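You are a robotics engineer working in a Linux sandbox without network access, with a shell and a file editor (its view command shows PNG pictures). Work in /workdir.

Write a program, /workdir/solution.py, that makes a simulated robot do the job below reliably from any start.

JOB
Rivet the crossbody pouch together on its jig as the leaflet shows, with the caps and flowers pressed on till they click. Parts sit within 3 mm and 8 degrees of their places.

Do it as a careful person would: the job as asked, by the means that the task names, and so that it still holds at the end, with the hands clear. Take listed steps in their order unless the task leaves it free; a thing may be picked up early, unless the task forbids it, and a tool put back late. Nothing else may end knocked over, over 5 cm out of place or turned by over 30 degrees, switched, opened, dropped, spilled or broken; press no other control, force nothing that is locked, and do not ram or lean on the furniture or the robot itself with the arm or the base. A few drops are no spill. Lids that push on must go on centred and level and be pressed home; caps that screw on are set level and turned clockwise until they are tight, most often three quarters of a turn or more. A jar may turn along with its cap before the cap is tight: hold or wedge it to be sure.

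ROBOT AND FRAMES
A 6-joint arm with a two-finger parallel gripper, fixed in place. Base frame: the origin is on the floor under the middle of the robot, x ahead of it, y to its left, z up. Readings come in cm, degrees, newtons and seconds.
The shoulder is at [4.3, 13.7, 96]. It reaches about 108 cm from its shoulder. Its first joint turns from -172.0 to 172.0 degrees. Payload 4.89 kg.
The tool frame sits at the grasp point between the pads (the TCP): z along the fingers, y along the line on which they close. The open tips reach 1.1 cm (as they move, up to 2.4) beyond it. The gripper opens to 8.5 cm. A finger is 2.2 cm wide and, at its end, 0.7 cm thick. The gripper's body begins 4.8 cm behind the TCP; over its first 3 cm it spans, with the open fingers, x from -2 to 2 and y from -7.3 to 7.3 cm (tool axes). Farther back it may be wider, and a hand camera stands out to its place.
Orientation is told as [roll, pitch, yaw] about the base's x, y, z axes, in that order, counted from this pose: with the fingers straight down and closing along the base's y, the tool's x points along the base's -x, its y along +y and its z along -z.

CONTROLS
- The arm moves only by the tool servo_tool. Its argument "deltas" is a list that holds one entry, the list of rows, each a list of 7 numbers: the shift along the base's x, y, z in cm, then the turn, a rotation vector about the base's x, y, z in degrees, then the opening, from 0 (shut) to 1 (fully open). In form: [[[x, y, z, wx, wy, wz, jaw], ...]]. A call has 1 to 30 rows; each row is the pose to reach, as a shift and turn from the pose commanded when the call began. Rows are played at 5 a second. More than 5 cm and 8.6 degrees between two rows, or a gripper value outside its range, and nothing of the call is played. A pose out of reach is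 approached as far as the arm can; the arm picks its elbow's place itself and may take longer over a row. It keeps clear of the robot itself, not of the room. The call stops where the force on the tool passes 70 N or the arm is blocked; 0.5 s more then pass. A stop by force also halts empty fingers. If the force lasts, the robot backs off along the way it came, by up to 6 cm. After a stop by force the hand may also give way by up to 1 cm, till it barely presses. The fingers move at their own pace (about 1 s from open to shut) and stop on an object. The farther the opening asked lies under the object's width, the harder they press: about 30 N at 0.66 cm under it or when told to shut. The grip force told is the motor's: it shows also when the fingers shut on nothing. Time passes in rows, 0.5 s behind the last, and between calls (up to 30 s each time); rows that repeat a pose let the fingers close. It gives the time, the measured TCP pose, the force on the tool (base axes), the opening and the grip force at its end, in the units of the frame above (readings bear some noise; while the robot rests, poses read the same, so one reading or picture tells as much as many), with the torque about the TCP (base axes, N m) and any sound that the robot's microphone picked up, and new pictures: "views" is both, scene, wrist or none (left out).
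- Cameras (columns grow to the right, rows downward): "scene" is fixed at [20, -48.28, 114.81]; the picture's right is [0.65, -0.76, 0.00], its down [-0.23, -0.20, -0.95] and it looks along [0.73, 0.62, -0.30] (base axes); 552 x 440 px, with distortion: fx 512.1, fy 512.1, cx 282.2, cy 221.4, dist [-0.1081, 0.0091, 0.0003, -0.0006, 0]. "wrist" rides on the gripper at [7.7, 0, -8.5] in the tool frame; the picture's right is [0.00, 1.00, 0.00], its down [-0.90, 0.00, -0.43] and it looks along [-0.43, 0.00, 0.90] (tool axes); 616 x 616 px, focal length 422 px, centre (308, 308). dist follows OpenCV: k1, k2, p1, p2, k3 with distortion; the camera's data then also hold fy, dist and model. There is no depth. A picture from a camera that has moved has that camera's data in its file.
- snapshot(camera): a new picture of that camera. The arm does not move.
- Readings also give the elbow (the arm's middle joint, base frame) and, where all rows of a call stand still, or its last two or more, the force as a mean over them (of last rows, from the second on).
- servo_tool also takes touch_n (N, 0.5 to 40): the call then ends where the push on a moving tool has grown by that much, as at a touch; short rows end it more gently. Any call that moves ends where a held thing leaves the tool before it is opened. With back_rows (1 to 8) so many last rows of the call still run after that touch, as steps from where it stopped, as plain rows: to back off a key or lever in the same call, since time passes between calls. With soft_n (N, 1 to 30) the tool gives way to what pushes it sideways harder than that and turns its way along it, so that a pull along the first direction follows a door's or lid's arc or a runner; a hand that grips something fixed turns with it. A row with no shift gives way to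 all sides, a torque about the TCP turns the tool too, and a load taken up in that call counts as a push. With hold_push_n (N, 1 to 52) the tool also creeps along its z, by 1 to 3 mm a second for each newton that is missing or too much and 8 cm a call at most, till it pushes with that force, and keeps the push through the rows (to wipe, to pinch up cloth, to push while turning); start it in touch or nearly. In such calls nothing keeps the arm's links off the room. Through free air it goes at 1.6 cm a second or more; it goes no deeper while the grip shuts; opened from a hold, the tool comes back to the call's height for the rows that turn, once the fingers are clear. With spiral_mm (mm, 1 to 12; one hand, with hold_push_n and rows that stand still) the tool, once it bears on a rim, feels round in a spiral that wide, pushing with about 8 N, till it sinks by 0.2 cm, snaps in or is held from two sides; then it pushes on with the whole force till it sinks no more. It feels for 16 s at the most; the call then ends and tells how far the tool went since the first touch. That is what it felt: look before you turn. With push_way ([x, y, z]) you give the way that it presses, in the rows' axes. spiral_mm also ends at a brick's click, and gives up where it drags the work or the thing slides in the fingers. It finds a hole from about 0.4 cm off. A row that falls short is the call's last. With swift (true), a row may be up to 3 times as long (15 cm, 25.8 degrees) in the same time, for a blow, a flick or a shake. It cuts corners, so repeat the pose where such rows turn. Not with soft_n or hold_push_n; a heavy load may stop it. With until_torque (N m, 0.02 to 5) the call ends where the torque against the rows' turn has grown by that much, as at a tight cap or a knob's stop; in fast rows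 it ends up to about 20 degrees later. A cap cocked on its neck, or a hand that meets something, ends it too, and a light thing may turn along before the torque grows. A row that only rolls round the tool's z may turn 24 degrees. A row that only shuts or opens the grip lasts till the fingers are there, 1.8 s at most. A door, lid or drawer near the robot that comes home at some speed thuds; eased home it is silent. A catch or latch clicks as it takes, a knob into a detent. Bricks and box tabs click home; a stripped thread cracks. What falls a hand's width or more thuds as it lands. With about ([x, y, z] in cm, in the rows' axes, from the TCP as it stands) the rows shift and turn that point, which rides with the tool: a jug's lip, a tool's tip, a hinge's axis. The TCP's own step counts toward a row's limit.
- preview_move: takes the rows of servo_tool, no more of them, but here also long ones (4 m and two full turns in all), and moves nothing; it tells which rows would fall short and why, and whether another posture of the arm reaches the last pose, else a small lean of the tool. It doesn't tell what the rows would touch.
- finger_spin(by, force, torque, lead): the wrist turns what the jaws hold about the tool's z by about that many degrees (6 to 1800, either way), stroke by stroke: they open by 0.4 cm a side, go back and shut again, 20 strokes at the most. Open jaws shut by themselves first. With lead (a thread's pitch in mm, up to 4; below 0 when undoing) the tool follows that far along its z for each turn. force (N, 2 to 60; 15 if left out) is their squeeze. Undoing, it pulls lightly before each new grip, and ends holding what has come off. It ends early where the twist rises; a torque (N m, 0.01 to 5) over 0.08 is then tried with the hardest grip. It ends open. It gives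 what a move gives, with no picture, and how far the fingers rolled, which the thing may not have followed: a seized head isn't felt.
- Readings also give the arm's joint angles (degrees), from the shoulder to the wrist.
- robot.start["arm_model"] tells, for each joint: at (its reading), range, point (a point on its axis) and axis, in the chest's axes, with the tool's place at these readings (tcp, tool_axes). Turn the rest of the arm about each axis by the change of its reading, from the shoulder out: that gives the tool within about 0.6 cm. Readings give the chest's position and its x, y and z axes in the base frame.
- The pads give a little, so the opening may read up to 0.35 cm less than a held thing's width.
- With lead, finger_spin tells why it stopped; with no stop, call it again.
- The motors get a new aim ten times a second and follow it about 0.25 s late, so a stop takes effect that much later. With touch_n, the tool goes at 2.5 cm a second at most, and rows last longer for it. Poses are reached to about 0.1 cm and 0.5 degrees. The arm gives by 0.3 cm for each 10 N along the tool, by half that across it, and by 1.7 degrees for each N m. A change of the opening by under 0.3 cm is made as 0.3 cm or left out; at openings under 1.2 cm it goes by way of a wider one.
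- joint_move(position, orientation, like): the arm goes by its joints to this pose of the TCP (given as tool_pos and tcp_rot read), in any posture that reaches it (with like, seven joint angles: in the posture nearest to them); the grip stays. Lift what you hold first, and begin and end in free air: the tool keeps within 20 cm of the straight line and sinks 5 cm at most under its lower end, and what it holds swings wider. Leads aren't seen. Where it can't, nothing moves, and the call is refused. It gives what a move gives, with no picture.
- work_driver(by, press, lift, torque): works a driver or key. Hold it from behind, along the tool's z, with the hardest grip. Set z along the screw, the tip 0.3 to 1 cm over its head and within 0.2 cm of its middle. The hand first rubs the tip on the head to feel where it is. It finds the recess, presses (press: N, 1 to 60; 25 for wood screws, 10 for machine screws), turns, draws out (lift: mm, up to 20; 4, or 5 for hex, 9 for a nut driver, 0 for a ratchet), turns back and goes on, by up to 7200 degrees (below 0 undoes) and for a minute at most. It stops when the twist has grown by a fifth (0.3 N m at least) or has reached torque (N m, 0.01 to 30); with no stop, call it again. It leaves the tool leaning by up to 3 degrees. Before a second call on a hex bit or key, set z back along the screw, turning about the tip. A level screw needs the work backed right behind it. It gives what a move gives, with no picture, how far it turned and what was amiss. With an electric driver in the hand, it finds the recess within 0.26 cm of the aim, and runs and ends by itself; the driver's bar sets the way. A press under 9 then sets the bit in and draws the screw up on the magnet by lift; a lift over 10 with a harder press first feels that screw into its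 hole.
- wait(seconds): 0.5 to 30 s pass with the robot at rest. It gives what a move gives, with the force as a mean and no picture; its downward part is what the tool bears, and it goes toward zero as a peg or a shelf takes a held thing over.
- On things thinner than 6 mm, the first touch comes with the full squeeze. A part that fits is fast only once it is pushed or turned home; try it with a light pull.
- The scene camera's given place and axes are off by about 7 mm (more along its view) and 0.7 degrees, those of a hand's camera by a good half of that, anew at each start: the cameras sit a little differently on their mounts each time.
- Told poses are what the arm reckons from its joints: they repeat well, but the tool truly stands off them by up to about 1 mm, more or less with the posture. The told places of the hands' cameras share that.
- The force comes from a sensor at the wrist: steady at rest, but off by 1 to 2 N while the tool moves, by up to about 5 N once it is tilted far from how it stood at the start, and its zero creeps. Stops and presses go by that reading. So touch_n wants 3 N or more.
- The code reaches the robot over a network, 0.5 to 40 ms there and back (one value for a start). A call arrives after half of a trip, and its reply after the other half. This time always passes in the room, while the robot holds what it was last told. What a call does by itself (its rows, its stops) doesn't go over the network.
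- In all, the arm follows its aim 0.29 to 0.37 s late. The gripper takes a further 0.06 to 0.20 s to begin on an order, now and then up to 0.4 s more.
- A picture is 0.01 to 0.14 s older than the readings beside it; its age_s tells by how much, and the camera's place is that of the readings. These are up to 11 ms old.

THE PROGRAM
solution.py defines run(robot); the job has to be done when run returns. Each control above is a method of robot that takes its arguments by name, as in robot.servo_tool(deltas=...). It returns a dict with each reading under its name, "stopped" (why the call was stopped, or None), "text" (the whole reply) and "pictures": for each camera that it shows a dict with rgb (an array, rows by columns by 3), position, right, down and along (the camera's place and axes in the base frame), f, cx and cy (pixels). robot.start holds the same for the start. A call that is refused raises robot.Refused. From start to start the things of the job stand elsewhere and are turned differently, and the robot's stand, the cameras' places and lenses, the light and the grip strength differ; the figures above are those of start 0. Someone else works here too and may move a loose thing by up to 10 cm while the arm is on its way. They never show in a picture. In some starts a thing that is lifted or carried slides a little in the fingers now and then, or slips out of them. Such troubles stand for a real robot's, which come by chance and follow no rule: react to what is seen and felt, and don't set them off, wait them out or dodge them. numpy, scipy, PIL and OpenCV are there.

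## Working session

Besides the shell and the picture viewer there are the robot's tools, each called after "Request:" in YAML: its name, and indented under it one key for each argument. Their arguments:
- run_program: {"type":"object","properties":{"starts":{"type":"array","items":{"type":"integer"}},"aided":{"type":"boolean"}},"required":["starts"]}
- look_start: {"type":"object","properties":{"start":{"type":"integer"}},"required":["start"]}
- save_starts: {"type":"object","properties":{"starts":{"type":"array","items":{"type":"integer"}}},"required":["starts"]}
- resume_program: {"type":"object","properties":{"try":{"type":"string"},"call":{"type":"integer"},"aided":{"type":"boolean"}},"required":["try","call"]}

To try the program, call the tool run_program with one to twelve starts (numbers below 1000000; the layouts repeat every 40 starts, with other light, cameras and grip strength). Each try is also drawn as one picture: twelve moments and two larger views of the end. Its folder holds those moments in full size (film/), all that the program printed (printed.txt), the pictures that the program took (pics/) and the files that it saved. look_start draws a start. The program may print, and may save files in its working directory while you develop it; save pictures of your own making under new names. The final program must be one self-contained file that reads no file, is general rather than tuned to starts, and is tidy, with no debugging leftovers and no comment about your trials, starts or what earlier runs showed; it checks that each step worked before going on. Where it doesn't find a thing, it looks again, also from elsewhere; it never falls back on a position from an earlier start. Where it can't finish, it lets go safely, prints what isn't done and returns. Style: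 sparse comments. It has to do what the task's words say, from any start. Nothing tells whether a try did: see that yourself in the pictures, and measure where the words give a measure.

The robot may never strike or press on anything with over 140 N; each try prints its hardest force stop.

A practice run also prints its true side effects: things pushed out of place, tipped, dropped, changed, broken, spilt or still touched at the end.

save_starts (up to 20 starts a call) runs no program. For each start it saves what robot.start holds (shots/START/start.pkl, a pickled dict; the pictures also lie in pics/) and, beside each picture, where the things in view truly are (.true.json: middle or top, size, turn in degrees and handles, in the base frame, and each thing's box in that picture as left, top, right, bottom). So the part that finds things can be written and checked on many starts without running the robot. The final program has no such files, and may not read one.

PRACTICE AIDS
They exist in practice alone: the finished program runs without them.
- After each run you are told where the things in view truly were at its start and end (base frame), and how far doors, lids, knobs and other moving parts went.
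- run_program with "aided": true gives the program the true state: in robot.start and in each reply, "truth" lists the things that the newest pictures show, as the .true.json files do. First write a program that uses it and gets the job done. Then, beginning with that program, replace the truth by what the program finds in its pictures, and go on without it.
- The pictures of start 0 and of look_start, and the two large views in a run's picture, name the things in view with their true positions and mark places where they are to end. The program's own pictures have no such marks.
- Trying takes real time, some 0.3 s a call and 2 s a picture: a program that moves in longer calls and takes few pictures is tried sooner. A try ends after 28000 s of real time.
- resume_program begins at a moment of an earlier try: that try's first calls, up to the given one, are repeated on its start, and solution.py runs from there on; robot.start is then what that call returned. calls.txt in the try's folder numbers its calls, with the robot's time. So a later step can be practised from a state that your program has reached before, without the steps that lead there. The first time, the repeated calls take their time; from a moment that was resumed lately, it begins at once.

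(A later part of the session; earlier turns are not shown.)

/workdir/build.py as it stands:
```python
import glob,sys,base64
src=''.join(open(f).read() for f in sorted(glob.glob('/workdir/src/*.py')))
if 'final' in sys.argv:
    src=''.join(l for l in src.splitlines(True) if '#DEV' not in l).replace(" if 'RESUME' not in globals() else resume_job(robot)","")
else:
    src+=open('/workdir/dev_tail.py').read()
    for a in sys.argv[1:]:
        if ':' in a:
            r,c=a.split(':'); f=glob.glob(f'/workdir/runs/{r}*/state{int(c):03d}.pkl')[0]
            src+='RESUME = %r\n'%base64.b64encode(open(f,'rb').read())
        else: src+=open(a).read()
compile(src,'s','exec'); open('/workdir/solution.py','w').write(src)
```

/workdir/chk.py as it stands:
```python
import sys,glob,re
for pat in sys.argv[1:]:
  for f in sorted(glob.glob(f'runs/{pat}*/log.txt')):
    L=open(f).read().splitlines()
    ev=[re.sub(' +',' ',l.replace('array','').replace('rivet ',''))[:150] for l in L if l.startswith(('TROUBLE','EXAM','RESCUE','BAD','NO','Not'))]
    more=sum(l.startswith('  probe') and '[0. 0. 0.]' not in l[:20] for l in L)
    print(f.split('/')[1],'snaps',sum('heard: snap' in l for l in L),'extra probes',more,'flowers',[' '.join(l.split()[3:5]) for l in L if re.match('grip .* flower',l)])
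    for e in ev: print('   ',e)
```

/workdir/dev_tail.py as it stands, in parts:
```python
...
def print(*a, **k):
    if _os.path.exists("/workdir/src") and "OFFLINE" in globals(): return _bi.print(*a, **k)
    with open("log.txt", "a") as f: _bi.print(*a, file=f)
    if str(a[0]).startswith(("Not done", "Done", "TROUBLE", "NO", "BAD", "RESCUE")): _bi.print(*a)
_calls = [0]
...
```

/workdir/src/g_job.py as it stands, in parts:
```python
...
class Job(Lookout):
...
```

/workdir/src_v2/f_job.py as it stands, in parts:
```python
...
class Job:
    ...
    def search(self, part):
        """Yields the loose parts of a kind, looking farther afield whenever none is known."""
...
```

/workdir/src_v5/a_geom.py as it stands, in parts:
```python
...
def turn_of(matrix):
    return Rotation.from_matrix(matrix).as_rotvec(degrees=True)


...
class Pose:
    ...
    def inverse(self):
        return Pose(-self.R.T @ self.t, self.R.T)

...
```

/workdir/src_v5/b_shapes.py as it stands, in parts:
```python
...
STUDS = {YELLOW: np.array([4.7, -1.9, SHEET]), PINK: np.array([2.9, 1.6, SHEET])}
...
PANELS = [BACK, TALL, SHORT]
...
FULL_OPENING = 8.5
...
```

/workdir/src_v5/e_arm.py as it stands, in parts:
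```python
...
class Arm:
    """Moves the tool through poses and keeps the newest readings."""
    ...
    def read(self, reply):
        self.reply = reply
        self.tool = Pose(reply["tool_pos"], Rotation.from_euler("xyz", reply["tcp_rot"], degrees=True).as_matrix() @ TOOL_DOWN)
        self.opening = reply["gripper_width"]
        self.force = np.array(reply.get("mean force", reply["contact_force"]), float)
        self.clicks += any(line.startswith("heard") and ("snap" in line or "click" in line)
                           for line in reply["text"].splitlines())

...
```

Request:
run_program:
  starts: [92,93,94,95,96,97,98,99,100,101,102,103]

```text
start 92: the program ran to its end; ended at 506 s after 242 calls; force stops 0; side effects: none; picture: runs/035_start92/film.png
truly, at the start (base frame, cm): rivet post middle [74.5, -0.7, 76.3], turned -89.0 degrees; rivet post middle [74.6, -4.9, 76.3], turned -89.0 degrees; rivet post middle [74.6, -9.1, 76.3], turned -89.0 degrees; rivet post middle [78.7, -0.7, 76.3], turned -89.0 degrees; rivet post middle [78.8, -4.9, 76.3], turned -89.0 degrees; rivet post middle [78.8, -9.1, 76.3], turned -89.0 degrees; back panel middle [81.9, 53.3, 76.2], turned -92.0 degrees; tall pocket middle [81.0, 39.3, 76.2], turned -92.0 degrees; short pocket middle [86.5, -19.8, 76.2], turned -89.0 degrees; strap tab middle [75.8, -16.1, 76.0], turned -89.0 degrees; strap tab middle [75.9, -23.1, 76.0], turned -89.0 degrees; rivet cap middle [82.9, -0.6, 76.0], turned -89.0 degrees; rivet cap middle [83.0, -4.8, 76.0], turned -89.0 degrees; rivet cap middle [83.0, -9.0, 76.0], turned -89.0 degrees; rivet cap middle [87.1, -0.5, 76.0], turned -89.0 degrees; rivet cap middle [87.1, -4.7, 76.0], turned -89.0 degrees
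truly, at the end (base frame, cm): back panel middle [89.1, 16.4, 77.1], turned -90.0 degrees; tall pocket middle [87.1, 16.5, 77.3], turned -90.0 degrees; short pocket middle [85.1, 16.5, 77.6], turned -90.0 degrees; strap tab middle [93.8, 23.0, 77.5], turned 90.0 degrees; strap tab middle [93.8, 9.9, 77.5], turned -92.0 degrees; rivet cap middle [93.8, 12.1, 77.7], turned -160.0 degrees; rivet cap middle [89.8, 12.1, 77.7], turned -89.0 degrees; rivet cap middle [80.3, 20.9, 77.7], turned -89.0 degrees; rivet cap middle [93.8, 20.9, 77.7], turned -157.0 degrees; rivet cap middle [89.8, 20.9, 77.7], turned -89.0 degrees; rivet cap middle [80.3, 12.1, 77.7], turned -89.0 degrees; felt flower middle [83.2, 18.1, 77.8], turned -90.0 degrees; felt flower middle [85.0, 14.6, 77.8], turned -90.0 degrees; rivet jig middle [89.0, 16.5, 76.1], turned -90.0 degrees; crossbody pouch leaflet middle [113.5, 16.5, 88.3], turned -90.0 degrees; rivet tray middle [82.5, -12.4, 75.6], turned -89.0 degrees
TROUBLE cap 1 the rivet cap has slid in the fingers v49 [13.42  4.41  4.8 ] 1.12
Done: the pouch is riveted together.

start 93: the program ran to its end; ended at 481 s after 223 calls; force stops 0; side effects: none; picture: runs/035_start93/film.png
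truly, at the start (base frame, cm): rivet post middle [69.2, -5.0, 76.3], turned -89.0 degrees; rivet post middle [69.3, -9.2, 76.3], turned -89.0 degrees; rivet post middle [69.4, -13.4, 76.3], turned -89.0 degrees; rivet post middle [73.4, -4.9, 76.3], turned -89.0 degrees; rivet post middle [73.5, -9.1, 76.3], turned -89.0 degrees; rivet post middle [73.6, -13.3, 76.3], turned -89.0 degrees; back panel middle [76.6, 49.5, 76.2], turned -92.0 degrees; tall pocket middle [75.6, 35.6, 76.2], turned -92.0 degrees; short pocket middle [81.4, -24.0, 76.2], turned -89.0 degrees; strap tab middle [70.6, -20.4, 76.0], turned -89.0 degrees; strap tab middle [70.8, -27.4, 76.0], turned -89.0 degrees; rivet cap middle [77.6, -4.8, 76.0], turned -89.0 degrees; rivet cap middle [77.7, -9.0, 76.0], turned -89.0 degrees; rivet cap middle [77.8, -13.2, 76.0], turned -89.0 degrees; rivet cap middle [81.8, -4.7, 76.0], turned -89.0 degrees; rivet cap middle [81.9, -8.9, 76.0], turned -89.0 degrees
truly, at the end (base frame, cm): back panel middle [84.0, 11.5, 77.1], turned -90.0 degrees; tall pocket middle [82.1, 11.5, 77.3], turned -90.0 degrees; short pocket middle [80.0, 11.5, 77.6], turned -90.0 degrees; strap tab middle [88.8, 18.0, 77.5], turned 91.0 degrees; strap tab middle [88.8, 4.9, 77.5], turned -92.0 degrees; rivet cap middle [88.8, 7.1, 77.7], turned -114.0 degrees; rivet cap middle [84.8, 7.1, 77.7], turned -87.0 degrees; rivet cap middle [75.3, 15.9, 77.7], turned -88.0 degrees; rivet cap middle [88.8, 15.9, 77.7], turned -111.0 degrees; rivet cap middle [84.8, 15.9, 77.7], turned -88.0 degrees; rivet cap middle [75.3, 7.1, 77.7], turned -88.0 degrees; felt flower middle [78.1, 13.1, 77.8], turned -91.0 degrees; felt flower middle [80.0, 9.6, 77.8], turned -90.0 degrees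; rivet jig middle [84.0, 11.5, 76.1], turned -90.0 degrees; crossbody pouch leaflet middle [108.5, 11.5, 88.3], turned -90.0 degrees; rivet tray middle [77.3, -16.6, 75.6], turned -89.0 degrees
Done: the pouch is riveted together.

start 94: the program ran to its end; ended at 595 s after 272 calls; force stops 0; side effects: none; picture: runs/035_start94/film.png
truly, at the start (base frame, cm): rivet post middle [70.3, 0.4, 76.3], turned -92.0 degrees; rivet post middle [70.2, -3.8, 76.3], turned -92.0 degrees; rivet post middle [70.1, -8.0, 76.3], turned -92.0 degrees; rivet post middle [74.5, 0.3, 76.3], turned -92.0 degrees; rivet post middle [74.4, -3.9, 76.3], turned -92.0 degrees; rivet post middle [74.3, -8.1, 76.3], turned -92.0 degrees; back panel middle [76.7, 50.3, 76.2], turned -90.0 degrees; tall pocket middle [76.2, 36.3, 76.2], turned -90.0 degrees; short pocket middle [81.5, -19.2, 76.2], turned -92.0 degrees; strap tab middle [71.0, -15.0, 76.0], turned -92.0 degrees; strap tab middle [70.8, -22.0, 76.0], turned -92.0 degrees; rivet cap middle [78.7, 0.2, 76.0], turned -92.0 degrees; rivet cap middle [78.6, -4.0, 76.0], turned -92.0 degrees; rivet cap middle [78.5, -8.2, 76.0], turned -92.0 degrees; rivet cap middle [82.9, 0.1, 76.0], turned -92.0 degrees; rivet cap middle [82.8, -4.1, 76.0], turned -92.0 degrees
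truly, at the end (base frame, cm): back panel middle [84.0, 16.5, 77.1], turned -90.0 degrees; tall pocket middle [82.2, 16.5, 77.3], turned -90.0 degrees; short pocket middle [80.1, 16.4, 77.6], turned -90.0 degrees; strap tab middle [88.8, 23.0, 77.5], turned 90.0 degrees; strap tab middle [88.8, 9.9, 77.5], turned -91.0 degrees; rivet cap middle [88.8, 12.1, 77.7], turned -108.0 degrees; rivet cap middle [84.8, 12.1, 77.7], turned -98.0 degrees; rivet cap middle [75.3, 20.9, 77.7], turned -101.0 degrees; rivet cap middle [88.8, 20.9, 77.7], turned -158.0 degrees; rivet cap middle [84.8, 20.9, 77.7], turned -108.0 degrees; rivet cap middle [75.3, 12.1, 77.7], turned -98.0 degrees; felt flower middle [78.2, 18.0, 77.8], turned -89.0 degrees; felt flower middle [80.0, 14.5, 77.8], turned -90.0 degrees; rivet jig middle [84.0, 16.5, 76.1], turned -90.0 degrees; crossbody pouch leaflet middle [108.5, 16.5, 88.3], turned -90.0 degrees; panel tray middle [76.6, 43.3, 75.6], turned -90.0 degrees
TROUBLE cap 2 the part left the fingers v50 [12.6  -4.73  5.01] 0.0
TROUBLE cap 3 the rivet cap is not where it was v62 [  7.37 -20.66   4.87] 2.28
Done: the pouch is riveted together.

start 95: the program ran to its end; ended at 490 s after 237 calls; force stops 0; side effects: none; picture: runs/035_start95/film.png
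truly, at the start (base frame, cm): rivet post middle [77.9, 0.1, 76.3], turned -88.0 degrees; rivet post middle [78.0, -4.1, 76.3], turned -88.0 degrees; rivet post middle [78.1, -8.3, 76.3], turned -88.0 degrees; rivet post middle [82.1, 0.2, 76.3], turned -88.0 degrees; rivet post middle [82.2, -4.0, 76.3], turned -88.0 degrees; rivet post middle [82.3, -8.2, 76.3], turned -88.0 degrees; back panel middle [87.8, 53.4, 76.2], turned -92.0 degrees; tall pocket middle [86.8, 39.4, 76.2], turned -92.0 degrees; short pocket middle [90.1, -18.9, 76.2], turned -88.0 degrees; strap tab middle [79.4, -15.3, 76.0], turned -88.0 degrees; strap tab middle [79.6, -22.3, 76.0], turned -88.0 degrees; rivet cap middle [86.3, 0.3, 76.0], turned -88.0 degrees; rivet cap middle [86.4, -3.9, 76.0], turned -88.0 degrees; rivet cap middle [86.5, -8.1, 76.0], turned -88.0 degrees; rivet cap middle [90.5, 0.4, 76.0], turned -88.0 degrees; rivet cap middle [90.6, -3.8, 76.0], turned -88.0 degrees
truly, at the end (base frame, cm): back panel middle [94.0, 16.4, 77.1], turned -90.0 degrees; tall pocket middle [92.2, 16.5, 77.3], turned -90.0 degrees; short pocket middle [90.2, 16.4, 77.6], turned -90.0 degrees; strap tab middle [98.8, 23.0, 77.5], turned 91.0 degrees; strap tab middle [98.8, 9.8, 77.5], turned -93.0 degrees; rivet cap middle [98.8, 12.0, 77.7], turned -161.0 degrees; rivet cap middle [94.8, 12.1, 77.7], turned -88.0 degrees; rivet cap middle [85.3, 20.8, 77.7], turned -88.0 degrees; rivet cap middle [98.8, 20.8, 77.7], turned -166.0 degrees; rivet cap middle [94.8, 20.8, 77.7], turned -88.0 degrees; rivet cap middle [85.3, 12.1, 77.7], turned -88.0 degrees; felt flower middle [88.3, 18.0, 77.8], turned -90.0 degrees; felt flower middle [90.1, 14.5, 77.8], turned -90.0 degrees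; rivet jig middle [94.0, 16.5, 76.1], turned -90.0 degrees; crossbody pouch leaflet middle [118.5, 16.5, 88.3], turned -90.0 degrees; rivet tray middle [86.0, -11.5, 75.6], turned -88.0 degrees
TROUBLE post 4 the rivet post is not where it was v18 [ -7.44 -20.67   5.17] 2.0
Done: the pouch is riveted together.

start 96: the program ran to its end; ended at 457 s after 224 calls; force stops 0; side effects: none; picture: runs/035_start96/film.png
truly, at the start (base frame, cm): rivet post middle [74.9, -0.8, 76.3], turned -91.0 degrees; rivet post middle [74.8, -5.0, 76.3], turned -91.0 degrees; rivet post middle [74.7, -9.2, 76.3], turned -91.0 degrees; rivet post middle [79.1, -0.9, 76.3], turned -91.0 degrees; rivet post middle [79.0, -5.1, 76.3], turned -91.0 degrees; rivet post middle [78.9, -9.3, 76.3], turned -91.0 degrees; back panel middle [82.2, 50.9, 76.2], turned -91.0 degrees; tall pocket middle [81.6, 37.0, 76.2], turned -91.0 degrees; short pocket middle [86.3, -20.3, 76.2], turned -91.0 degrees; strap tab middle [75.7, -16.3, 76.0], turned -91.0 degrees; strap tab middle [75.5, -23.3, 76.0], turned -91.0 degrees; rivet cap middle [83.3, -1.0, 76.0], turned -91.0 degrees; rivet cap middle [83.2, -5.2, 76.0], turned -91.0 degrees; rivet cap middle [83.1, -9.4, 76.0], turned -91.0 degrees; rivet cap middle [87.5, -1.1, 76.0], turned -91.0 degrees; rivet cap middle [87.4, -5.3, 76.0], turned -91.0 degrees
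truly, at the end (base frame, cm): back panel middle [89.1, 16.5, 77.1], turned -90.0 degrees; tall pocket middle [87.2, 16.4, 77.3], turned -90.0 degrees; short pocket middle [85.1, 16.5, 77.6], turned -90.0 degrees; strap tab middle [93.8, 23.0, 77.5], turned 91.0 degrees; strap tab middle [93.9, 9.9, 77.5], turned -89.0 degrees; rivet cap middle [93.8, 12.1, 77.7], turned -113.0 degrees; rivet cap middle [89.8, 12.1, 77.7], turned -92.0 degrees; rivet cap middle [80.3, 20.9, 77.7], turned -91.0 degrees; rivet cap middle [93.8, 20.9, 77.7], turned 156.0 degrees; rivet cap middle [89.8, 20.9, 77.7], turned -92.0 degrees; rivet cap middle [80.3, 12.1, 77.7], turned -92.0 degrees; felt flower middle [83.2, 18.1, 77.8], turned -90.0 degrees; felt flower middle [85.0, 14.6, 77.8], turned -90.0 degrees; rivet jig middle [89.0, 16.5, 76.1], turned -90.0 degrees; crossbody pouch leaflet middle [113.5, 16.5, 88.3], turned -90.0 degrees; panel tray middle [82.1, 44.0, 75.6], turned -91.0 degrees
Done: the pouch is riveted together.

start 97: the program ran to its end; ended at 479 s after 225 calls; force stops 0; side effects: none; picture: runs/035_start97/film.png
truly, at the start (base frame, cm): rivet post middle [70.2, 4.3, 76.3], turned -90.0 degrees; rivet post middle [70.2, 0.1, 76.3], turned -90.0 degrees; rivet post middle [70.2, -4.1, 76.3], turned -90.0 degrees; rivet post middle [74.4, 4.3, 76.3], turned -90.0 degrees; rivet post middle [74.4, 0.1, 76.3], turned -90.0 degrees; rivet post middle [74.4, -4.1, 76.3], turned -90.0 degrees; back panel middle [78.0, 56.5, 76.2], turned -89.0 degrees; tall pocket middle [77.7, 42.4, 76.2], turned -89.0 degrees; short pocket middle [81.9, -15.0, 76.2], turned -90.0 degrees; strap tab middle [71.2, -11.1, 76.0], turned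 -90.0 degrees; strap tab middle [71.2, -18.1, 76.0], turned -90.0 degrees; rivet cap middle [78.6, 4.3, 76.0], turned -90.0 degrees; rivet cap middle [78.6, 0.1, 76.0], turned -90.0 degrees; rivet cap middle [78.6, -4.1, 76.0], turned -90.0 degrees; rivet cap middle [82.8, 4.3, 76.0], turned -90.0 degrees; rivet cap middle [82.8, 0.1, 76.0], turned -90.0 degrees
truly, at the end (base frame, cm): back panel middle [84.0, 21.5, 77.1], turned -90.0 degrees; tall pocket middle [82.2, 21.5, 77.3], turned -90.0 degrees; short pocket middle [80.2, 21.5, 77.6], turned -90.0 degrees; strap tab middle [88.7, 28.0, 77.5], turned 92.0 degrees; strap tab middle [88.8, 14.9, 77.5], turned -91.0 degrees; rivet cap middle [88.8, 17.0, 77.7], turned -116.0 degrees; rivet cap middle [84.8, 17.1, 77.7], turned -90.0 degrees; rivet cap middle [75.3, 25.9, 77.7], turned -90.0 degrees; rivet cap middle [88.8, 25.9, 77.7], turned -117.0 degrees; rivet cap middle [84.8, 25.9, 77.7], turned -90.0 degrees; rivet cap middle [75.3, 17.1, 77.7], turned -90.0 degrees; felt flower middle [78.3, 23.1, 77.8], turned -90.0 degrees; felt flower middle [80.1, 19.6, 77.8], turned -90.0 degrees; rivet jig middle [84.0, 21.5, 76.1], turned -90.0 degrees; crossbody pouch leaflet middle [108.5, 21.5, 88.3], turned -90.0 degrees; panel tray middle [78.0, 49.5, 75.6], turned -89.0 degrees
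TROUBLE post 6 the rivet post is not where it was v24 [ -5.54 -25.49   5.14] 2.0
Done: the pouch is riveted together.

start 98: the program ran to its end; ended at 469 s after 225 calls; force stops 0; side effects: none; picture: runs/035_start98/film.png
truly, at the start (base frame, cm): rivet post middle [78.0, -0.4, 76.3], turned -90.0 degrees; rivet post middle [78.0, -4.6, 76.3], turned -90.0 degrees; rivet post middle [78.0, -8.8, 76.3], turned -90.0 degrees; rivet post middle [82.2, -0.4, 76.3], turned -90.0 degrees; rivet post middle [82.2, -4.6, 76.3], turned -90.0 degrees; rivet post middle [82.2, -8.8, 76.3], turned -90.0 degrees; back panel middle [86.7, 53.8, 76.2], turned -92.0 degrees; tall pocket middle [85.9, 39.9, 76.2], turned -92.0 degrees; short pocket middle [89.6, -19.8, 76.2], turned -90.0 degrees; strap tab middle [79.0, -15.8, 76.0], turned -90.0 degrees; strap tab middle [78.9, -22.8, 76.0], turned -90.0 degrees; rivet cap middle [86.4, -0.5, 76.0], turned -90.0 degrees; rivet cap middle [86.4, -4.7, 76.0], turned -90.0 degrees; rivet cap middle [86.4, -8.9, 76.0], turned -90.0 degrees; rivet cap middle [90.6, -0.5, 76.0], turned -90.0 degrees; rivet cap middle [90.6, -4.7, 76.0], turned -90.0 degrees
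truly, at the end (base frame, cm): back panel middle [94.0, 16.6, 77.1], turned -90.0 degrees; tall pocket middle [92.1, 16.5, 77.3], turned -90.0 degrees; short pocket middle [90.1, 16.5, 77.6], turned -90.0 degrees; strap tab middle [98.7, 23.0, 77.5], turned 91.0 degrees; strap tab middle [98.9, 10.0, 77.5], turned -91.0 degrees; rivet cap middle [98.8, 12.1, 77.7], turned -160.0 degrees; rivet cap middle [94.8, 12.1, 77.7], turned -114.0 degrees; rivet cap middle [85.3, 20.9, 77.7], turned -91.0 degrees; rivet cap middle [98.8, 20.9, 77.7], turned 154.0 degrees; rivet cap middle [94.8, 20.9, 77.7], turned -125.0 degrees; rivet cap middle [85.3, 12.1, 77.7], turned -91.0 degrees; felt flower middle [88.2, 18.1, 77.8], turned -89.0 degrees; felt flower middle [90.0, 14.6, 77.8], turned -91.0 degrees; rivet jig middle [94.0, 16.5, 76.1], turned -90.0 degrees; crossbody pouch leaflet middle [118.5, 16.5, 88.3], turned -90.0 degrees; rivet tray middle [85.7, -12.3, 75.6], turned -90.0 degrees
Done: the pouch is riveted together.

start 99: the program ran to its end; ended at 506 s after 239 calls; force stops 0; side effects: none; picture: runs/035_start99/film.png
truly, at the start (base frame, cm): rivet post middle [68.5, 3.5, 76.3], turned -86.0 degrees; rivet post middle [68.8, -0.7, 76.3], turned -86.0 degrees; rivet post middle [69.1, -4.8, 76.3], turned -86.0 degrees; rivet post middle [72.7, 3.8, 76.3], turned -86.0 degrees; rivet post middle [73.0, -0.4, 76.3], turned -86.0 degrees; rivet post middle [73.3, -4.5, 76.3], turned -86.0 degrees; back panel middle [76.8, 59.1, 76.2], turned -93.0 degrees; tall pocket middle [75.8, 45.1, 76.2], turned -93.0 degrees; short pocket middle [81.6, -14.9, 76.2], turned -86.0 degrees; strap tab middle [70.7, -11.8, 76.0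], turned -86.0 degrees; strap tab middle [71.2, -18.8, 76.0], turned -86.0 degrees; rivet cap middle [76.9, 4.1, 76.0], turned -86.0 degrees; rivet cap middle [77.2, 0.0, 76.0], turned -86.0 degrees; rivet cap middle [77.5, -4.2, 76.0], turned -86.0 degrees; rivet cap middle [81.1, 4.4, 76.0], turned -86.0 degrees; rivet cap middle [81.4, 0.3, 76.0], turned -86.0 degrees
truly, at the end (base frame, cm): back panel middle [84.0, 21.4, 77.1], turned -90.0 degrees; tall pocket middle [82.1, 21.4, 77.3], turned -90.0 degrees; short pocket middle [80.0, 21.5, 77.6], turned -90.0 degrees; strap tab middle [88.8, 28.0, 77.5], turned 90.0 degrees; strap tab middle [88.8, 14.9, 77.5], turned -92.0 degrees; rivet cap middle [88.8, 17.0, 77.7], turned -23.0 degrees; rivet cap middle [84.8, 17.1, 77.7], turned -77.0 degrees; rivet cap middle [75.3, 25.9, 77.7], turned -81.0 degrees; rivet cap middle [88.8, 25.9, 77.7], turned -23.0 degrees; rivet cap middle [84.8, 25.8, 77.7], turned -84.0 degrees; rivet cap middle [75.3, 17.1, 77.7], turned -82.0 degrees; felt flower middle [78.2, 23.1, 77.8], turned -91.0 degrees; felt flower middle [79.9, 19.6, 77.8], turned -89.0 degrees; rivet jig middle [84.0, 21.5, 76.1], turned -90.0 degrees; crossbody pouch leaflet middle [108.5, 21.5, 88.3], turned -90.0 degrees; rivet tray middle [77.2, -7.7, 75.6], turned -86.0 degrees
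Done: the pouch is riveted together.

start 100: the program ran to its end; ended at 485 s after 234 calls; force stops 0; side effects: none; picture: runs/035_start100/film.png
truly, at the start (base frame, cm): rivet post middle [78.7, 4.8, 76.3], turned -89.0 degrees; rivet post middle [78.8, 0.6, 76.3], turned -89.0 degrees; rivet post middle [78.8, -3.6, 76.3], turned -89.0 degrees; rivet post middle [82.9, 4.8, 76.3], turned -89.0 degrees; rivet post middle [83.0, 0.6, 76.3], turned -89.0 degrees; rivet post middle [83.0, -3.6, 76.3], turned -89.0 degrees; back panel middle [86.4, 59.4, 76.2], turned -86.0 degrees; tall pocket middle [87.0, 45.5, 76.2], turned -86.0 degrees; short pocket middle [90.7, -14.4, 76.2], turned -89.0 degrees; strap tab middle [79.9, -10.7, 76.0], turned -89.0 degrees; strap tab middle [80.0, -17.7, 76.0], turned -89.0 degrees; rivet cap middle [87.1, 4.9, 76.0], turned -89.0 degrees; rivet cap middle [87.2, 0.7, 76.0], turned -89.0 degrees; rivet cap middle [87.2, -3.5, 76.0], turned -89.0 degrees; rivet cap middle [91.3, 4.9, 76.0], turned -89.0 degrees; rivet cap middle [91.4, 0.7, 76.0], turned -89.0 degrees
truly, at the end (base frame, cm): back panel middle [94.1, 21.4, 77.1], turned -90.0 degrees; tall pocket middle [92.1, 21.5, 77.3], turned -90.0 degrees; short pocket middle [90.1, 21.6, 77.6], turned -90.0 degrees; strap tab middle [98.8, 28.0, 77.5], turned 90.0 degrees; strap tab middle [98.8, 14.8, 77.5], turned -91.0 degrees; rivet cap middle [98.8, 17.0, 77.7], turned -114.0 degrees; rivet cap middle [94.8, 17.1, 77.7], turned -89.0 degrees; rivet cap middle [85.3, 25.9, 77.7], turned -89.0 degrees; rivet cap middle [98.8, 25.8, 77.7], turned -157.0 degrees; rivet cap middle [94.8, 25.9, 77.7], turned -89.0 degrees;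 rivet cap middle [85.3, 17.1, 77.7], turned -89.0 degrees; felt flower middle [88.2, 23.2, 77.8], turned -90.0 degrees; felt flower middle [90.0, 19.7, 77.8], turned -90.0 degrees; rivet jig middle [94.0, 21.5, 76.1], turned -90.0 degrees; crossbody pouch leaflet middle [118.5, 21.5, 88.3], turned -90.0 degrees; rivet tray middle [86.7, -7.0, 75.6], turned -89.0 degrees
TROUBLE post 6 the rivet post is not where it was v24 [ -6.48 -25.27   5.18] 1.98
Done: the pouch is riveted together.

start 101: the program ran to its end; ended at 515 s after 246 calls; force stops 0; side effects: none; picture: runs/035_start101/film.png
truly, at the start (base frame, cm): rivet post middle [80.6, -4.8, 76.3], turned -91.0 degrees; rivet post middle [80.5, -9.0, 76.3], turned -91.0 degrees; rivet post middle [80.4, -13.2, 76.3], turned -91.0 degrees; rivet post middle [84.8, -4.9, 76.3], turned -91.0 degrees; rivet post middle [84.7, -9.1, 76.3], turned -91.0 degrees; rivet post middle [84.6, -13.3, 76.3], turned -91.0 degrees; back panel middle [87.4, 46.8, 76.2], turned -88.0 degrees; tall pocket middle [87.5, 32.8, 76.2], turned -88.0 degrees; short pocket middle [91.9, -24.3, 76.2], turned -91.0 degrees; strap tab middle [81.3, -20.2, 76.0], turned -91.0 degrees; strap tab middle [81.2, -27.2, 76.0], turned -91.0 degrees; rivet cap middle [89.0, -5.0, 76.0], turned -91.0 degrees; rivet cap middle [88.9, -9.2, 76.0], turned -91.0 degrees; rivet cap middle [88.8, -13.4, 76.0], turned -91.0 degrees; rivet cap middle [93.2, -5.1, 76.0], turned -91.0 degrees; rivet cap middle [93.1, -9.3, 76.0], turned -91.0 degrees
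truly, at the end (base frame, cm): back panel middle [94.1, 11.4, 77.1], turned -90.0 degrees; tall pocket middle [92.2, 11.5, 77.3], turned -90.0 degrees; short pocket middle [90.2, 11.5, 77.6], turned -90.0 degrees; strap tab middle [98.8, 17.9, 77.5], turned 91.0 degrees; strap tab middle [98.8, 4.9, 77.5], turned -93.0 degrees; rivet cap middle [98.8, 15.8, 77.7], turned -158.0 degrees; rivet cap middle [94.8, 15.9, 77.7], turned -94.0 degrees; rivet cap middle [85.3, 15.9, 77.7], turned -93.0 degrees; rivet cap middle [85.3, 7.1, 77.7], turned -158.0 degrees; rivet cap middle [98.8, 7.1, 77.7], turned -94.0 degrees; rivet cap middle [94.8, 7.1, 77.7], turned -93.0 degrees; felt flower middle [88.3, 13.1, 77.8], turned -90.0 degrees; felt flower middle [90.1, 9.6, 77.8], turned -90.0 degrees; rivet jig middle [94.0, 11.5, 76.1], turned -90.0 degrees; crossbody pouch leaflet middle [118.5, 11.5, 88.3], turned -90.0 degrees; rivet tray middle [88.2, -16.8, 75.6], turned -91.0 degrees
Done: the pouch is riveted together.

start 102: the program ran to its end; ended at 500 s after 238 calls; force stops 0; side effects: none; picture: runs/035_start102/film.png
truly, at the start (base frame, cm): rivet post middle [78.9, 5.2, 76.3], turned -92.0 degrees; rivet post middle [78.8, 1.0, 76.3], turned -92.0 degrees; rivet post middle [78.6, -3.2, 76.3], turned -92.0 degrees; rivet post middle [83.1, 5.0, 76.3], turned -92.0 degrees; rivet post middle [83.0, 0.8, 76.3], turned -92.0 degrees; rivet post middle [82.8, -3.3, 76.3], turned -92.0 degrees; back panel middle [88.0, 57.5, 76.2], turned -90.0 degrees; tall pocket middle [87.6, 43.5, 76.2], turned -90.0 degrees; short pocket middle [90.0, -14.5, 76.2], turned -92.0 degrees; strap tab middle [79.4, -10.3, 76.0], turned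 -92.0 degrees; strap tab middle [79.2, -17.3, 76.0], turned -92.0 degrees; rivet cap middle [87.3, 4.9, 76.0], turned -92.0 degrees; rivet cap middle [87.2, 0.7, 76.0], turned -92.0 degrees; rivet cap middle [87.0, -3.5, 76.0], turned -92.0 degrees; rivet cap middle [91.5, 4.8, 76.0], turned -92.0 degrees; rivet cap middle [91.4, 0.6, 76.0], turned -92.0 degrees
truly, at the end (base frame, cm): back panel middle [94.1, 21.4, 77.1], turned -90.0 degrees; tall pocket middle [92.1, 21.5, 77.3], turned -90.0 degrees; short pocket middle [90.1, 21.5, 77.6], turned -90.0 degrees; strap tab middle [98.8, 28.1, 77.5], turned 90.0 degrees; strap tab middle [98.8, 14.9, 77.5], turned -90.0 degrees; rivet cap middle [98.8, 17.1, 77.7], turned -113.0 degrees; rivet cap middle [94.8, 17.1, 77.7], turned -92.0 degrees; rivet cap middle [85.3, 25.9, 77.7], turned -102.0 degrees; rivet cap middle [98.8, 25.9, 77.7], turned -157.0 degrees; rivet cap middle [94.8, 25.9, 77.7], turned -92.0 degrees; rivet cap middle [85.3, 17.1, 77.7], turned -93.0 degrees; felt flower middle [88.2, 23.1, 77.8], turned -90.0 degrees; felt flower middle [90.0, 19.6, 77.8], turned -90.0 degrees; rivet jig middle [94.0, 21.5, 76.1], turned -90.0 degrees; crossbody pouch leaflet middle [118.5, 21.5, 88.3], turned -90.0 degrees; rivet tray middle [86.3, -6.9, 75.6], turned -92.0 degrees
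Done: the pouch is riveted together.

start 103: the program ran to its end; ended at 515 s after 239 calls; force stops 0; side effects: none; picture: runs/035_start103/film.png
truly, at the start (base frame, cm): rivet post middle [78.6, 4.9, 76.3], turned -87.0 degrees; rivet post middle [78.9, 0.7, 76.3], turned -87.0 degrees; rivet post middle [79.1, -3.5, 76.3], turned -87.0 degrees; rivet post middle [82.8, 5.1, 76.3], turned -87.0 degrees; rivet post middle [83.1, 0.9, 76.3], turned -87.0 degrees; rivet post middle [83.3, -3.2, 76.3], turned -87.0 degrees; back panel middle [85.6, 55.9, 76.2], turned -90.0 degrees; tall pocket middle [85.3, 41.9, 76.2], turned -90.0 degrees; short pocket middle [91.5, -13.7, 76.2], turned -87.0 degrees; strap tab middle [80.6, -10.4, 76.0], turned -87.0 degrees; strap tab middle [81.0, -17.4, 76.0], turned -87.0 degrees; rivet cap middle [87.0, 5.4, 76.0], turned -87.0 degrees; rivet cap middle [87.3, 1.2, 76.0], turned -87.0 degrees; rivet cap middle [87.5, -3.0, 76.0], turned -87.0 degrees; rivet cap middle [91.2, 5.6, 76.0], turned -87.0 degrees; rivet cap middle [91.5, 1.4, 76.0], turned -87.0 degrees
truly, at the end (base frame, cm): back panel middle [94.1, 21.5, 77.1], turned -90.0 degrees; tall pocket middle [92.2, 21.5, 77.3], turned -90.0 degrees; short pocket middle [90.1, 21.5, 77.6], turned -89.0 degrees; strap tab middle [98.7, 28.0, 77.5], turned 91.0 degrees; strap tab middle [98.8, 14.9, 77.5], turned -91.0 degrees; rivet cap middle [98.8, 17.1, 77.7], turned -157.0 degrees; rivet cap middle [94.8, 17.1, 77.7], turned -85.0 degrees; rivet cap middle [85.3, 25.9, 77.7], turned -85.0 degrees; rivet cap middle [98.8, 25.9, 77.7], turned 159.0 degrees; rivet cap middle [94.8, 25.9, 77.7], turned -87.0 degrees; rivet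 cap middle [85.4, 17.1, 77.7], turned -86.0 degrees; felt flower middle [88.2, 23.1, 77.8], turned -90.0 degrees; felt flower middle [90.0, 19.6, 77.8], turned -89.0 degrees; rivet jig middle [94.0, 21.5, 76.1], turned -90.0 degrees; crossbody pouch leaflet middle [118.5, 21.5, 88.3], turned -90.0 degrees; panel tray middle [85.7, 48.9, 75.6], turned -90.0 degrees
TROUBLE post 6 the rivet post is not where it was v24 [ -6.45 -24.98   5.2 ] 1.99
NOTE straighten -28.88315117747353
Done: the pouch is riveted together.
```

```bash
cd /workdir; cp -r src src_v6; python chk.py 035; grep -B14 -A8 "NOTE straighten" runs/035_start103/log.txt | cut -c1-170; grep -B7 "TROUBLE" runs/035_start92/log.txt | cut -c1-170
```

```text
035_start100 snaps 8 extra probes 0 flowers ['2.08 19.0', '2.08 18.8']
    TROUBLE post 6 the post is not where it was v24 [ -6.48 -25.27 5.18] 1.98
    EXAMINED v29 post [ -1.86 -28.51 -0.08] [('post', ([ -1.83, -28.48, -0.89]), 0, 0, 2.73)]
035_start101 snaps 8 extra probes 0 flowers ['2.16 15.3', '2.16 15.5']
035_start102 snaps 8 extra probes 0 flowers ['2.12 17.1', '2.12 17.0']
035_start103 snaps 8 extra probes 0 flowers ['2.13 17.3', '2.13 18.0']
    TROUBLE post 6 the post is not where it was v24 [ -6.45 -24.98 5.2 ] 1.99
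    EXAMINED v29 post [ -2.64 -16.81 -0.08] [('post', ([ -2.57, -16.79, -0.87]), 0, 0, 2.73)]
    NOTE straighten -28.88315117747353
035_start92 snaps 8 extra probes 0 flowers ['2.03 22.2', '2.03 22.5']
    TROUBLE cap 1 the cap has slid in the fingers v49 [13.42 4.41 4.8 ] 1.12
    EXAMINED v54 post [-5.76 19.79 -0.43] [('cap', ([-5.72, 19.79, -0.92]), 0, 0, 2.72)]
035_start93 snaps 8 extra probes 0 flowers ['2.12 16.6', '2.12 16.3']
035_start94 snaps 8 extra probes 0 flowers ['2.16 15.2', '2.16 15.1']
    TROUBLE cap 2 the part left the fingers v50 [12.6 -4.73 5.01] 0.0
    EXAMINED v54 post [ 7.86 -7.11 0.45] [('cap', ([ 7.86, -7.08, -0.02]), 0, 0, 2.55)]
    EXAMINED v57 pink flower [ 11.31 -17.33 -0.18] [('pink flower', ([ 11.3 , -17.32, -0.88]), 0, -2, 2.75)]
    TROUBLE cap 3 the cap is not where it was v62 [ 7.37 -20.66 4.87] 2.28
    EXAMINED v67 post [ 2.31 -16.55 -0.43] [('cap', ([ 2.33, -16.53, -0.93]), 0, 0, 2.7)]
035_start95 snaps 8 extra probes 0 flowers ['2.08 18.9', '2.08 19.0']
    TROUBLE post 4 the post is not where it was v18 [ -7.44 -20.67 5.17] 2.0
    EXAMINED v23 post [ -2.63 -22.55 -0.08] [('post', ([ -2.64, -22.55, -0.9 ]), 0, 0, 2.64)]
035_start96 snaps 8 extra probes 0 flowers ['2.2 12.1', '2.2 12.6']
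035_start97 snaps 8 extra probes 0 flowers ['2.07 19.6', '2.07 19.7']
    TROUBLE post 6 the post is not where it was v24 [ -5.54 -25.49 5.14] 2.0
    EXAMINED v29 post [ -1.62 -17.55 -0.08] [('post', ([ -1.53, -17.59, -0.88]), 0, 0, 2.73)]
035_start98 snaps 8 extra probes 0 flowers ['2.07 20.4', '2.07 21.0']
035_start99 snaps 8 extra probes 0 flowers ['2.2 14.0', '2.2 13.7']
mark v66 post's tip [85.39 17.12 76.06] d [0.07 0.02 0.  ] [ 0.  0. -0.] [1.] [14]
  probe [0. 0. 0.] [0.   0.02 0.83] [-0.01 -0.02  0.18] [-0.   -0.06  0.01] [0.7 1.2 2.4]
   ! 435.1 ['heard: snap'] [-1.1  1.2 18. ]
  push 1.1 [ 0.   -0.01 -0.14] [-1.1  1.2 18. ]
== step 17 call 201 t 439.8
plan yellow flower 0.9 18.0 0 2 0.12
close v67 yellow flower [95.34 -0.9  75.48] d [ 0.08 -0.05  0.  ] [0.   0.   1.32] [0.98] [173]
plan yellow flower 0.9 18.0 0 4 0.12
grip yellow flower 2.13 17.3 [0.03 0.06 0.04] [1.65 1.15 0.63] 60.5
hand v68 yellow flower [90.08 19.65 78.36] d [0.09 0.05 0.01] [ 0.03 -1.81  4.82] [0.53] [116]
  twist 0.8237169881061277 0.3932078387482677
mark v68 pocket's face [85.42 21.53 76.87] d [ 0.12  0.03 -0.  ] [-0.   -0.    0.14] [0.95] [355]
  probe [0. 0. 0.] [ 0.   -0.04  0.73] [-0.02 -0.05  0.42] [-0.09  0.   -0.03] [1.3 0.9 3.2]
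after v69 yellow flower [90.21 19.65 77.17] d [ 0.09  0.   -0.03] [-0.19  0.87 31.12] [0.97] [179]
NOTE straighten -28.88315117747353
  light grip 2.63 3.6 [2.15 0.82 0.48]
after v70 yellow flower [90.2  19.65 77.16] d [ 0.07 -0.   -0.04] [-0.24  0.49  1.18] [0.98] [177]
  tips 0 [-0.01  0.02  0.12] [0.7 0.4 2.3]
   ! 477.5 ['heard: snap'] [-0.6  1.2 18.2]
  push 1.1 [ 0.01  0.   -0.09] [-0.6  1.2 18.2]
== step 18 call 222 t 480.5
plan pink flower 0.9 18.0 0 3 0.05
close v71 pink flower [94.95  5.08 75.48] d [ 0.03 -0.03  0.  ] [0.   0.   1.03] [1.] [173]
== step 11 call 128 t 273.4
plan rivet cap 0.9 18.0 0 30 0.02
close v48 rivet cap [87.06 -0.57 75.55] d [-0.01  0.05  0.  ] [0. 0. 0.] [1.] [78]
plan rivet cap 0.9 18.0 0 60 0.03
grip rivet cap 1.12 42.9 [-0.    0.06 -0.04] [-0.99  1.6  -0.31] 70.8
hand v49 rivet cap [93.72 20.85 78.51] d [-0.16  0.   -0.01] [-0.   -0.03 -0.  ] [0.89] [46]
  twist -0.0027361978819726573 0.8230695274428763
TROUBLE cap 1 the rivet cap has slid in the fingers v49 [13.42  4.41  4.8 ] 1.12
```

```bash
cd /workdir && cat > v.py <<'E'
import glob,re,numpy as np,collections
np.set_printoptions(precision=2,suppress=True,linewidth=200)
S=collections.defaultdict(list)
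for f in sorted(glob.glob('runs/032_start*/log.txt')+glob.glob('runs/035_start*/log.txt')):
    L=open(f).read().split('\n')
    for i,l in enumerate(L):
        m=re.match(r'hand v(\d+) rivet cap \[(.*?)\] d \[(.*?)\]',l)
        if m and L[i-1].startswith('grip'):
            p=L[i-2].split(); g=np.array(re.search(r'\[(.*?)\]',L[i-1])[1].split(),float)
            pr=re.search(r'probe \[.*?\] \[(.*?)\] \[(.*?)\] \[.*?\] \[(.*?)\]',L[i+3])
            S[int(p[6])].append([*np.array(m[3].split(),float),*g,float(p[4]),float(L[i-1].split()[3])]+([float(pr[2].split()[2]),*map(float,pr[3].split())] if pr else [np.nan]*4))
for k in sorted(S):
    a=np.array(S[k]); print(k,len(a),np.nanmean(a,0),np.nanstd(a,0)[:3])
for k in sorted(S):
  for r in S[k]:
    if abs(r[0])>0.07: print(k,np.array(r))
E
python v.py
```

```text
-60 4 [-0.01 -0.    0.    0.02 -0.02  0.02 18.    1.14  0.17 -1.05  0.3   1.35] [0.03 0.01 0.  ]
0 94 [-0.02 -0.01 -0.    0.01  0.01 -0.   18.    1.2   0.17 -0.35  0.02  2.16] [0.03 0.02 0.  ]
30 14 [-0.01 -0.01 -0.   -0.   -0.01  0.   18.29  1.13  0.18 -0.45 -0.19  2.17] [0.04 0.02 0.  ]
60 20 [-0.04 -0.01 -0.    0.    0.01 -0.   18.    1.13  0.21 -0.29  0.07  2.55] [0.07 0.02 0.01]
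120 8 [-0.01 -0.01 -0.    0.   -0.02  0.04 18.    1.14  0.17  0.25 -0.14  1.85] [0.03 0.02 0.  ]
0 [-0.08 -0.01 -0.   -0.05  0.01 -0.03 18.    1.19  0.23 -1.    0.5   2.2 ]
30 [-0.08 -0.03 -0.01 -0.02  0.04 -0.01 18.    1.19  0.15  0.3   1.4   1.6 ]
30 [-0.08  0.03 -0.   -0.03 -0.02 -0.01 18.    1.13  0.2  -1.4  -0.8   3.2 ]
60 [-0.18 -0.03 -0.02  0.04 -0.02 -0.04 18.    1.12  0.77 -2.   -0.8  10.7 ]
60 [-0.08 -0.03 -0.01 -0.02  0.01 -0.01 18.    1.15  0.18  1.3   1.3   2.4 ]
60 [-0.16  0.   -0.01 -0.    0.06 -0.04 18.    1.12   nan   nan   nan   nan]
60 [-0.14  0.01 -0.01  0.06  0.    0.04 18.    1.2   0.17 -0.8   0.2   1.4 ]
60 [-0.13  0.02 -0.01  0.03 -0.02 -0.04 18.    1.15  0.16 -1.3   0.2   1.7 ]
```

```bash
cd /workdir && cat > x6.py <<'E'

# practice only: let parts fall on their way, to test the recovery
_P = dict(post=0.12, panel=0.45, tab=0.55, cap=0.22, flower=0.5)
_seen, _rng, _carry, _play = set(), [], Job.carry, Arm.play
def _c(self, step, height):
    if not _rng: _rng.append(np.random.default_rng(int(abs(self.jig.t.sum()) * 1e6) % 2 ** 31))
    kind = "panel" if step.part in PANELS else "flower" if step.part in STUDS else step.part.name.split()[1]
    if step.name not in _seen and _rng[0].random() < _P[kind]:
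        self.arm.fall = (_rng[0].uniform(0.15, 1.0), step.name, self)
    _seen.add(step.name)
    return _carry(self, step, height)
def _p(self, poses, opening=None, look=False, **options):
    fall, self.fall = getattr(self, "fall", None), None
    if not fall: return _play(self, poses, opening, look, **options)
    poses = poses[:22]; k = max(1, int(fall[0] * (len(poses) - 3)))
    poses = (poses + poses[-1:] * 4)[:k + 3]; wide = self.held_width + (1.2 if "flower" in fall[1] else 0.6)
    poses += poses[-1:] * 3
    rows = np.round([[*(p.t - self.aim.t), *turn_of(p.R @ self.aim.R.T), wide / FULL_OPENING * (k <= i < k + 4)] for i, p in enumerate(poses)], 2)
    self.read(self.robot.servo_tool(deltas=[rows.tolist()], views="none")); self.aim = self.tool
    print("FALL", fall[1], fall[2].jig.inverse()(poses[k].t), self.opening)
    return _play(self, [self.aim] * 2) and _play(self, poses[-1:], opening, look, **options)
Job.carry, Arm.play = _c, _p
E
sed -i 's/"TROUBLE", "NO", "BAD", "RESCUE")): _bi/"NO ")): _bi/' dev_tail.py; sed -i "s/'TROUBLE','EXAM'/'FALL','TROUBLE','EXAM'/" chk.py; python build.py x6.py
```

```text
(no output)
```

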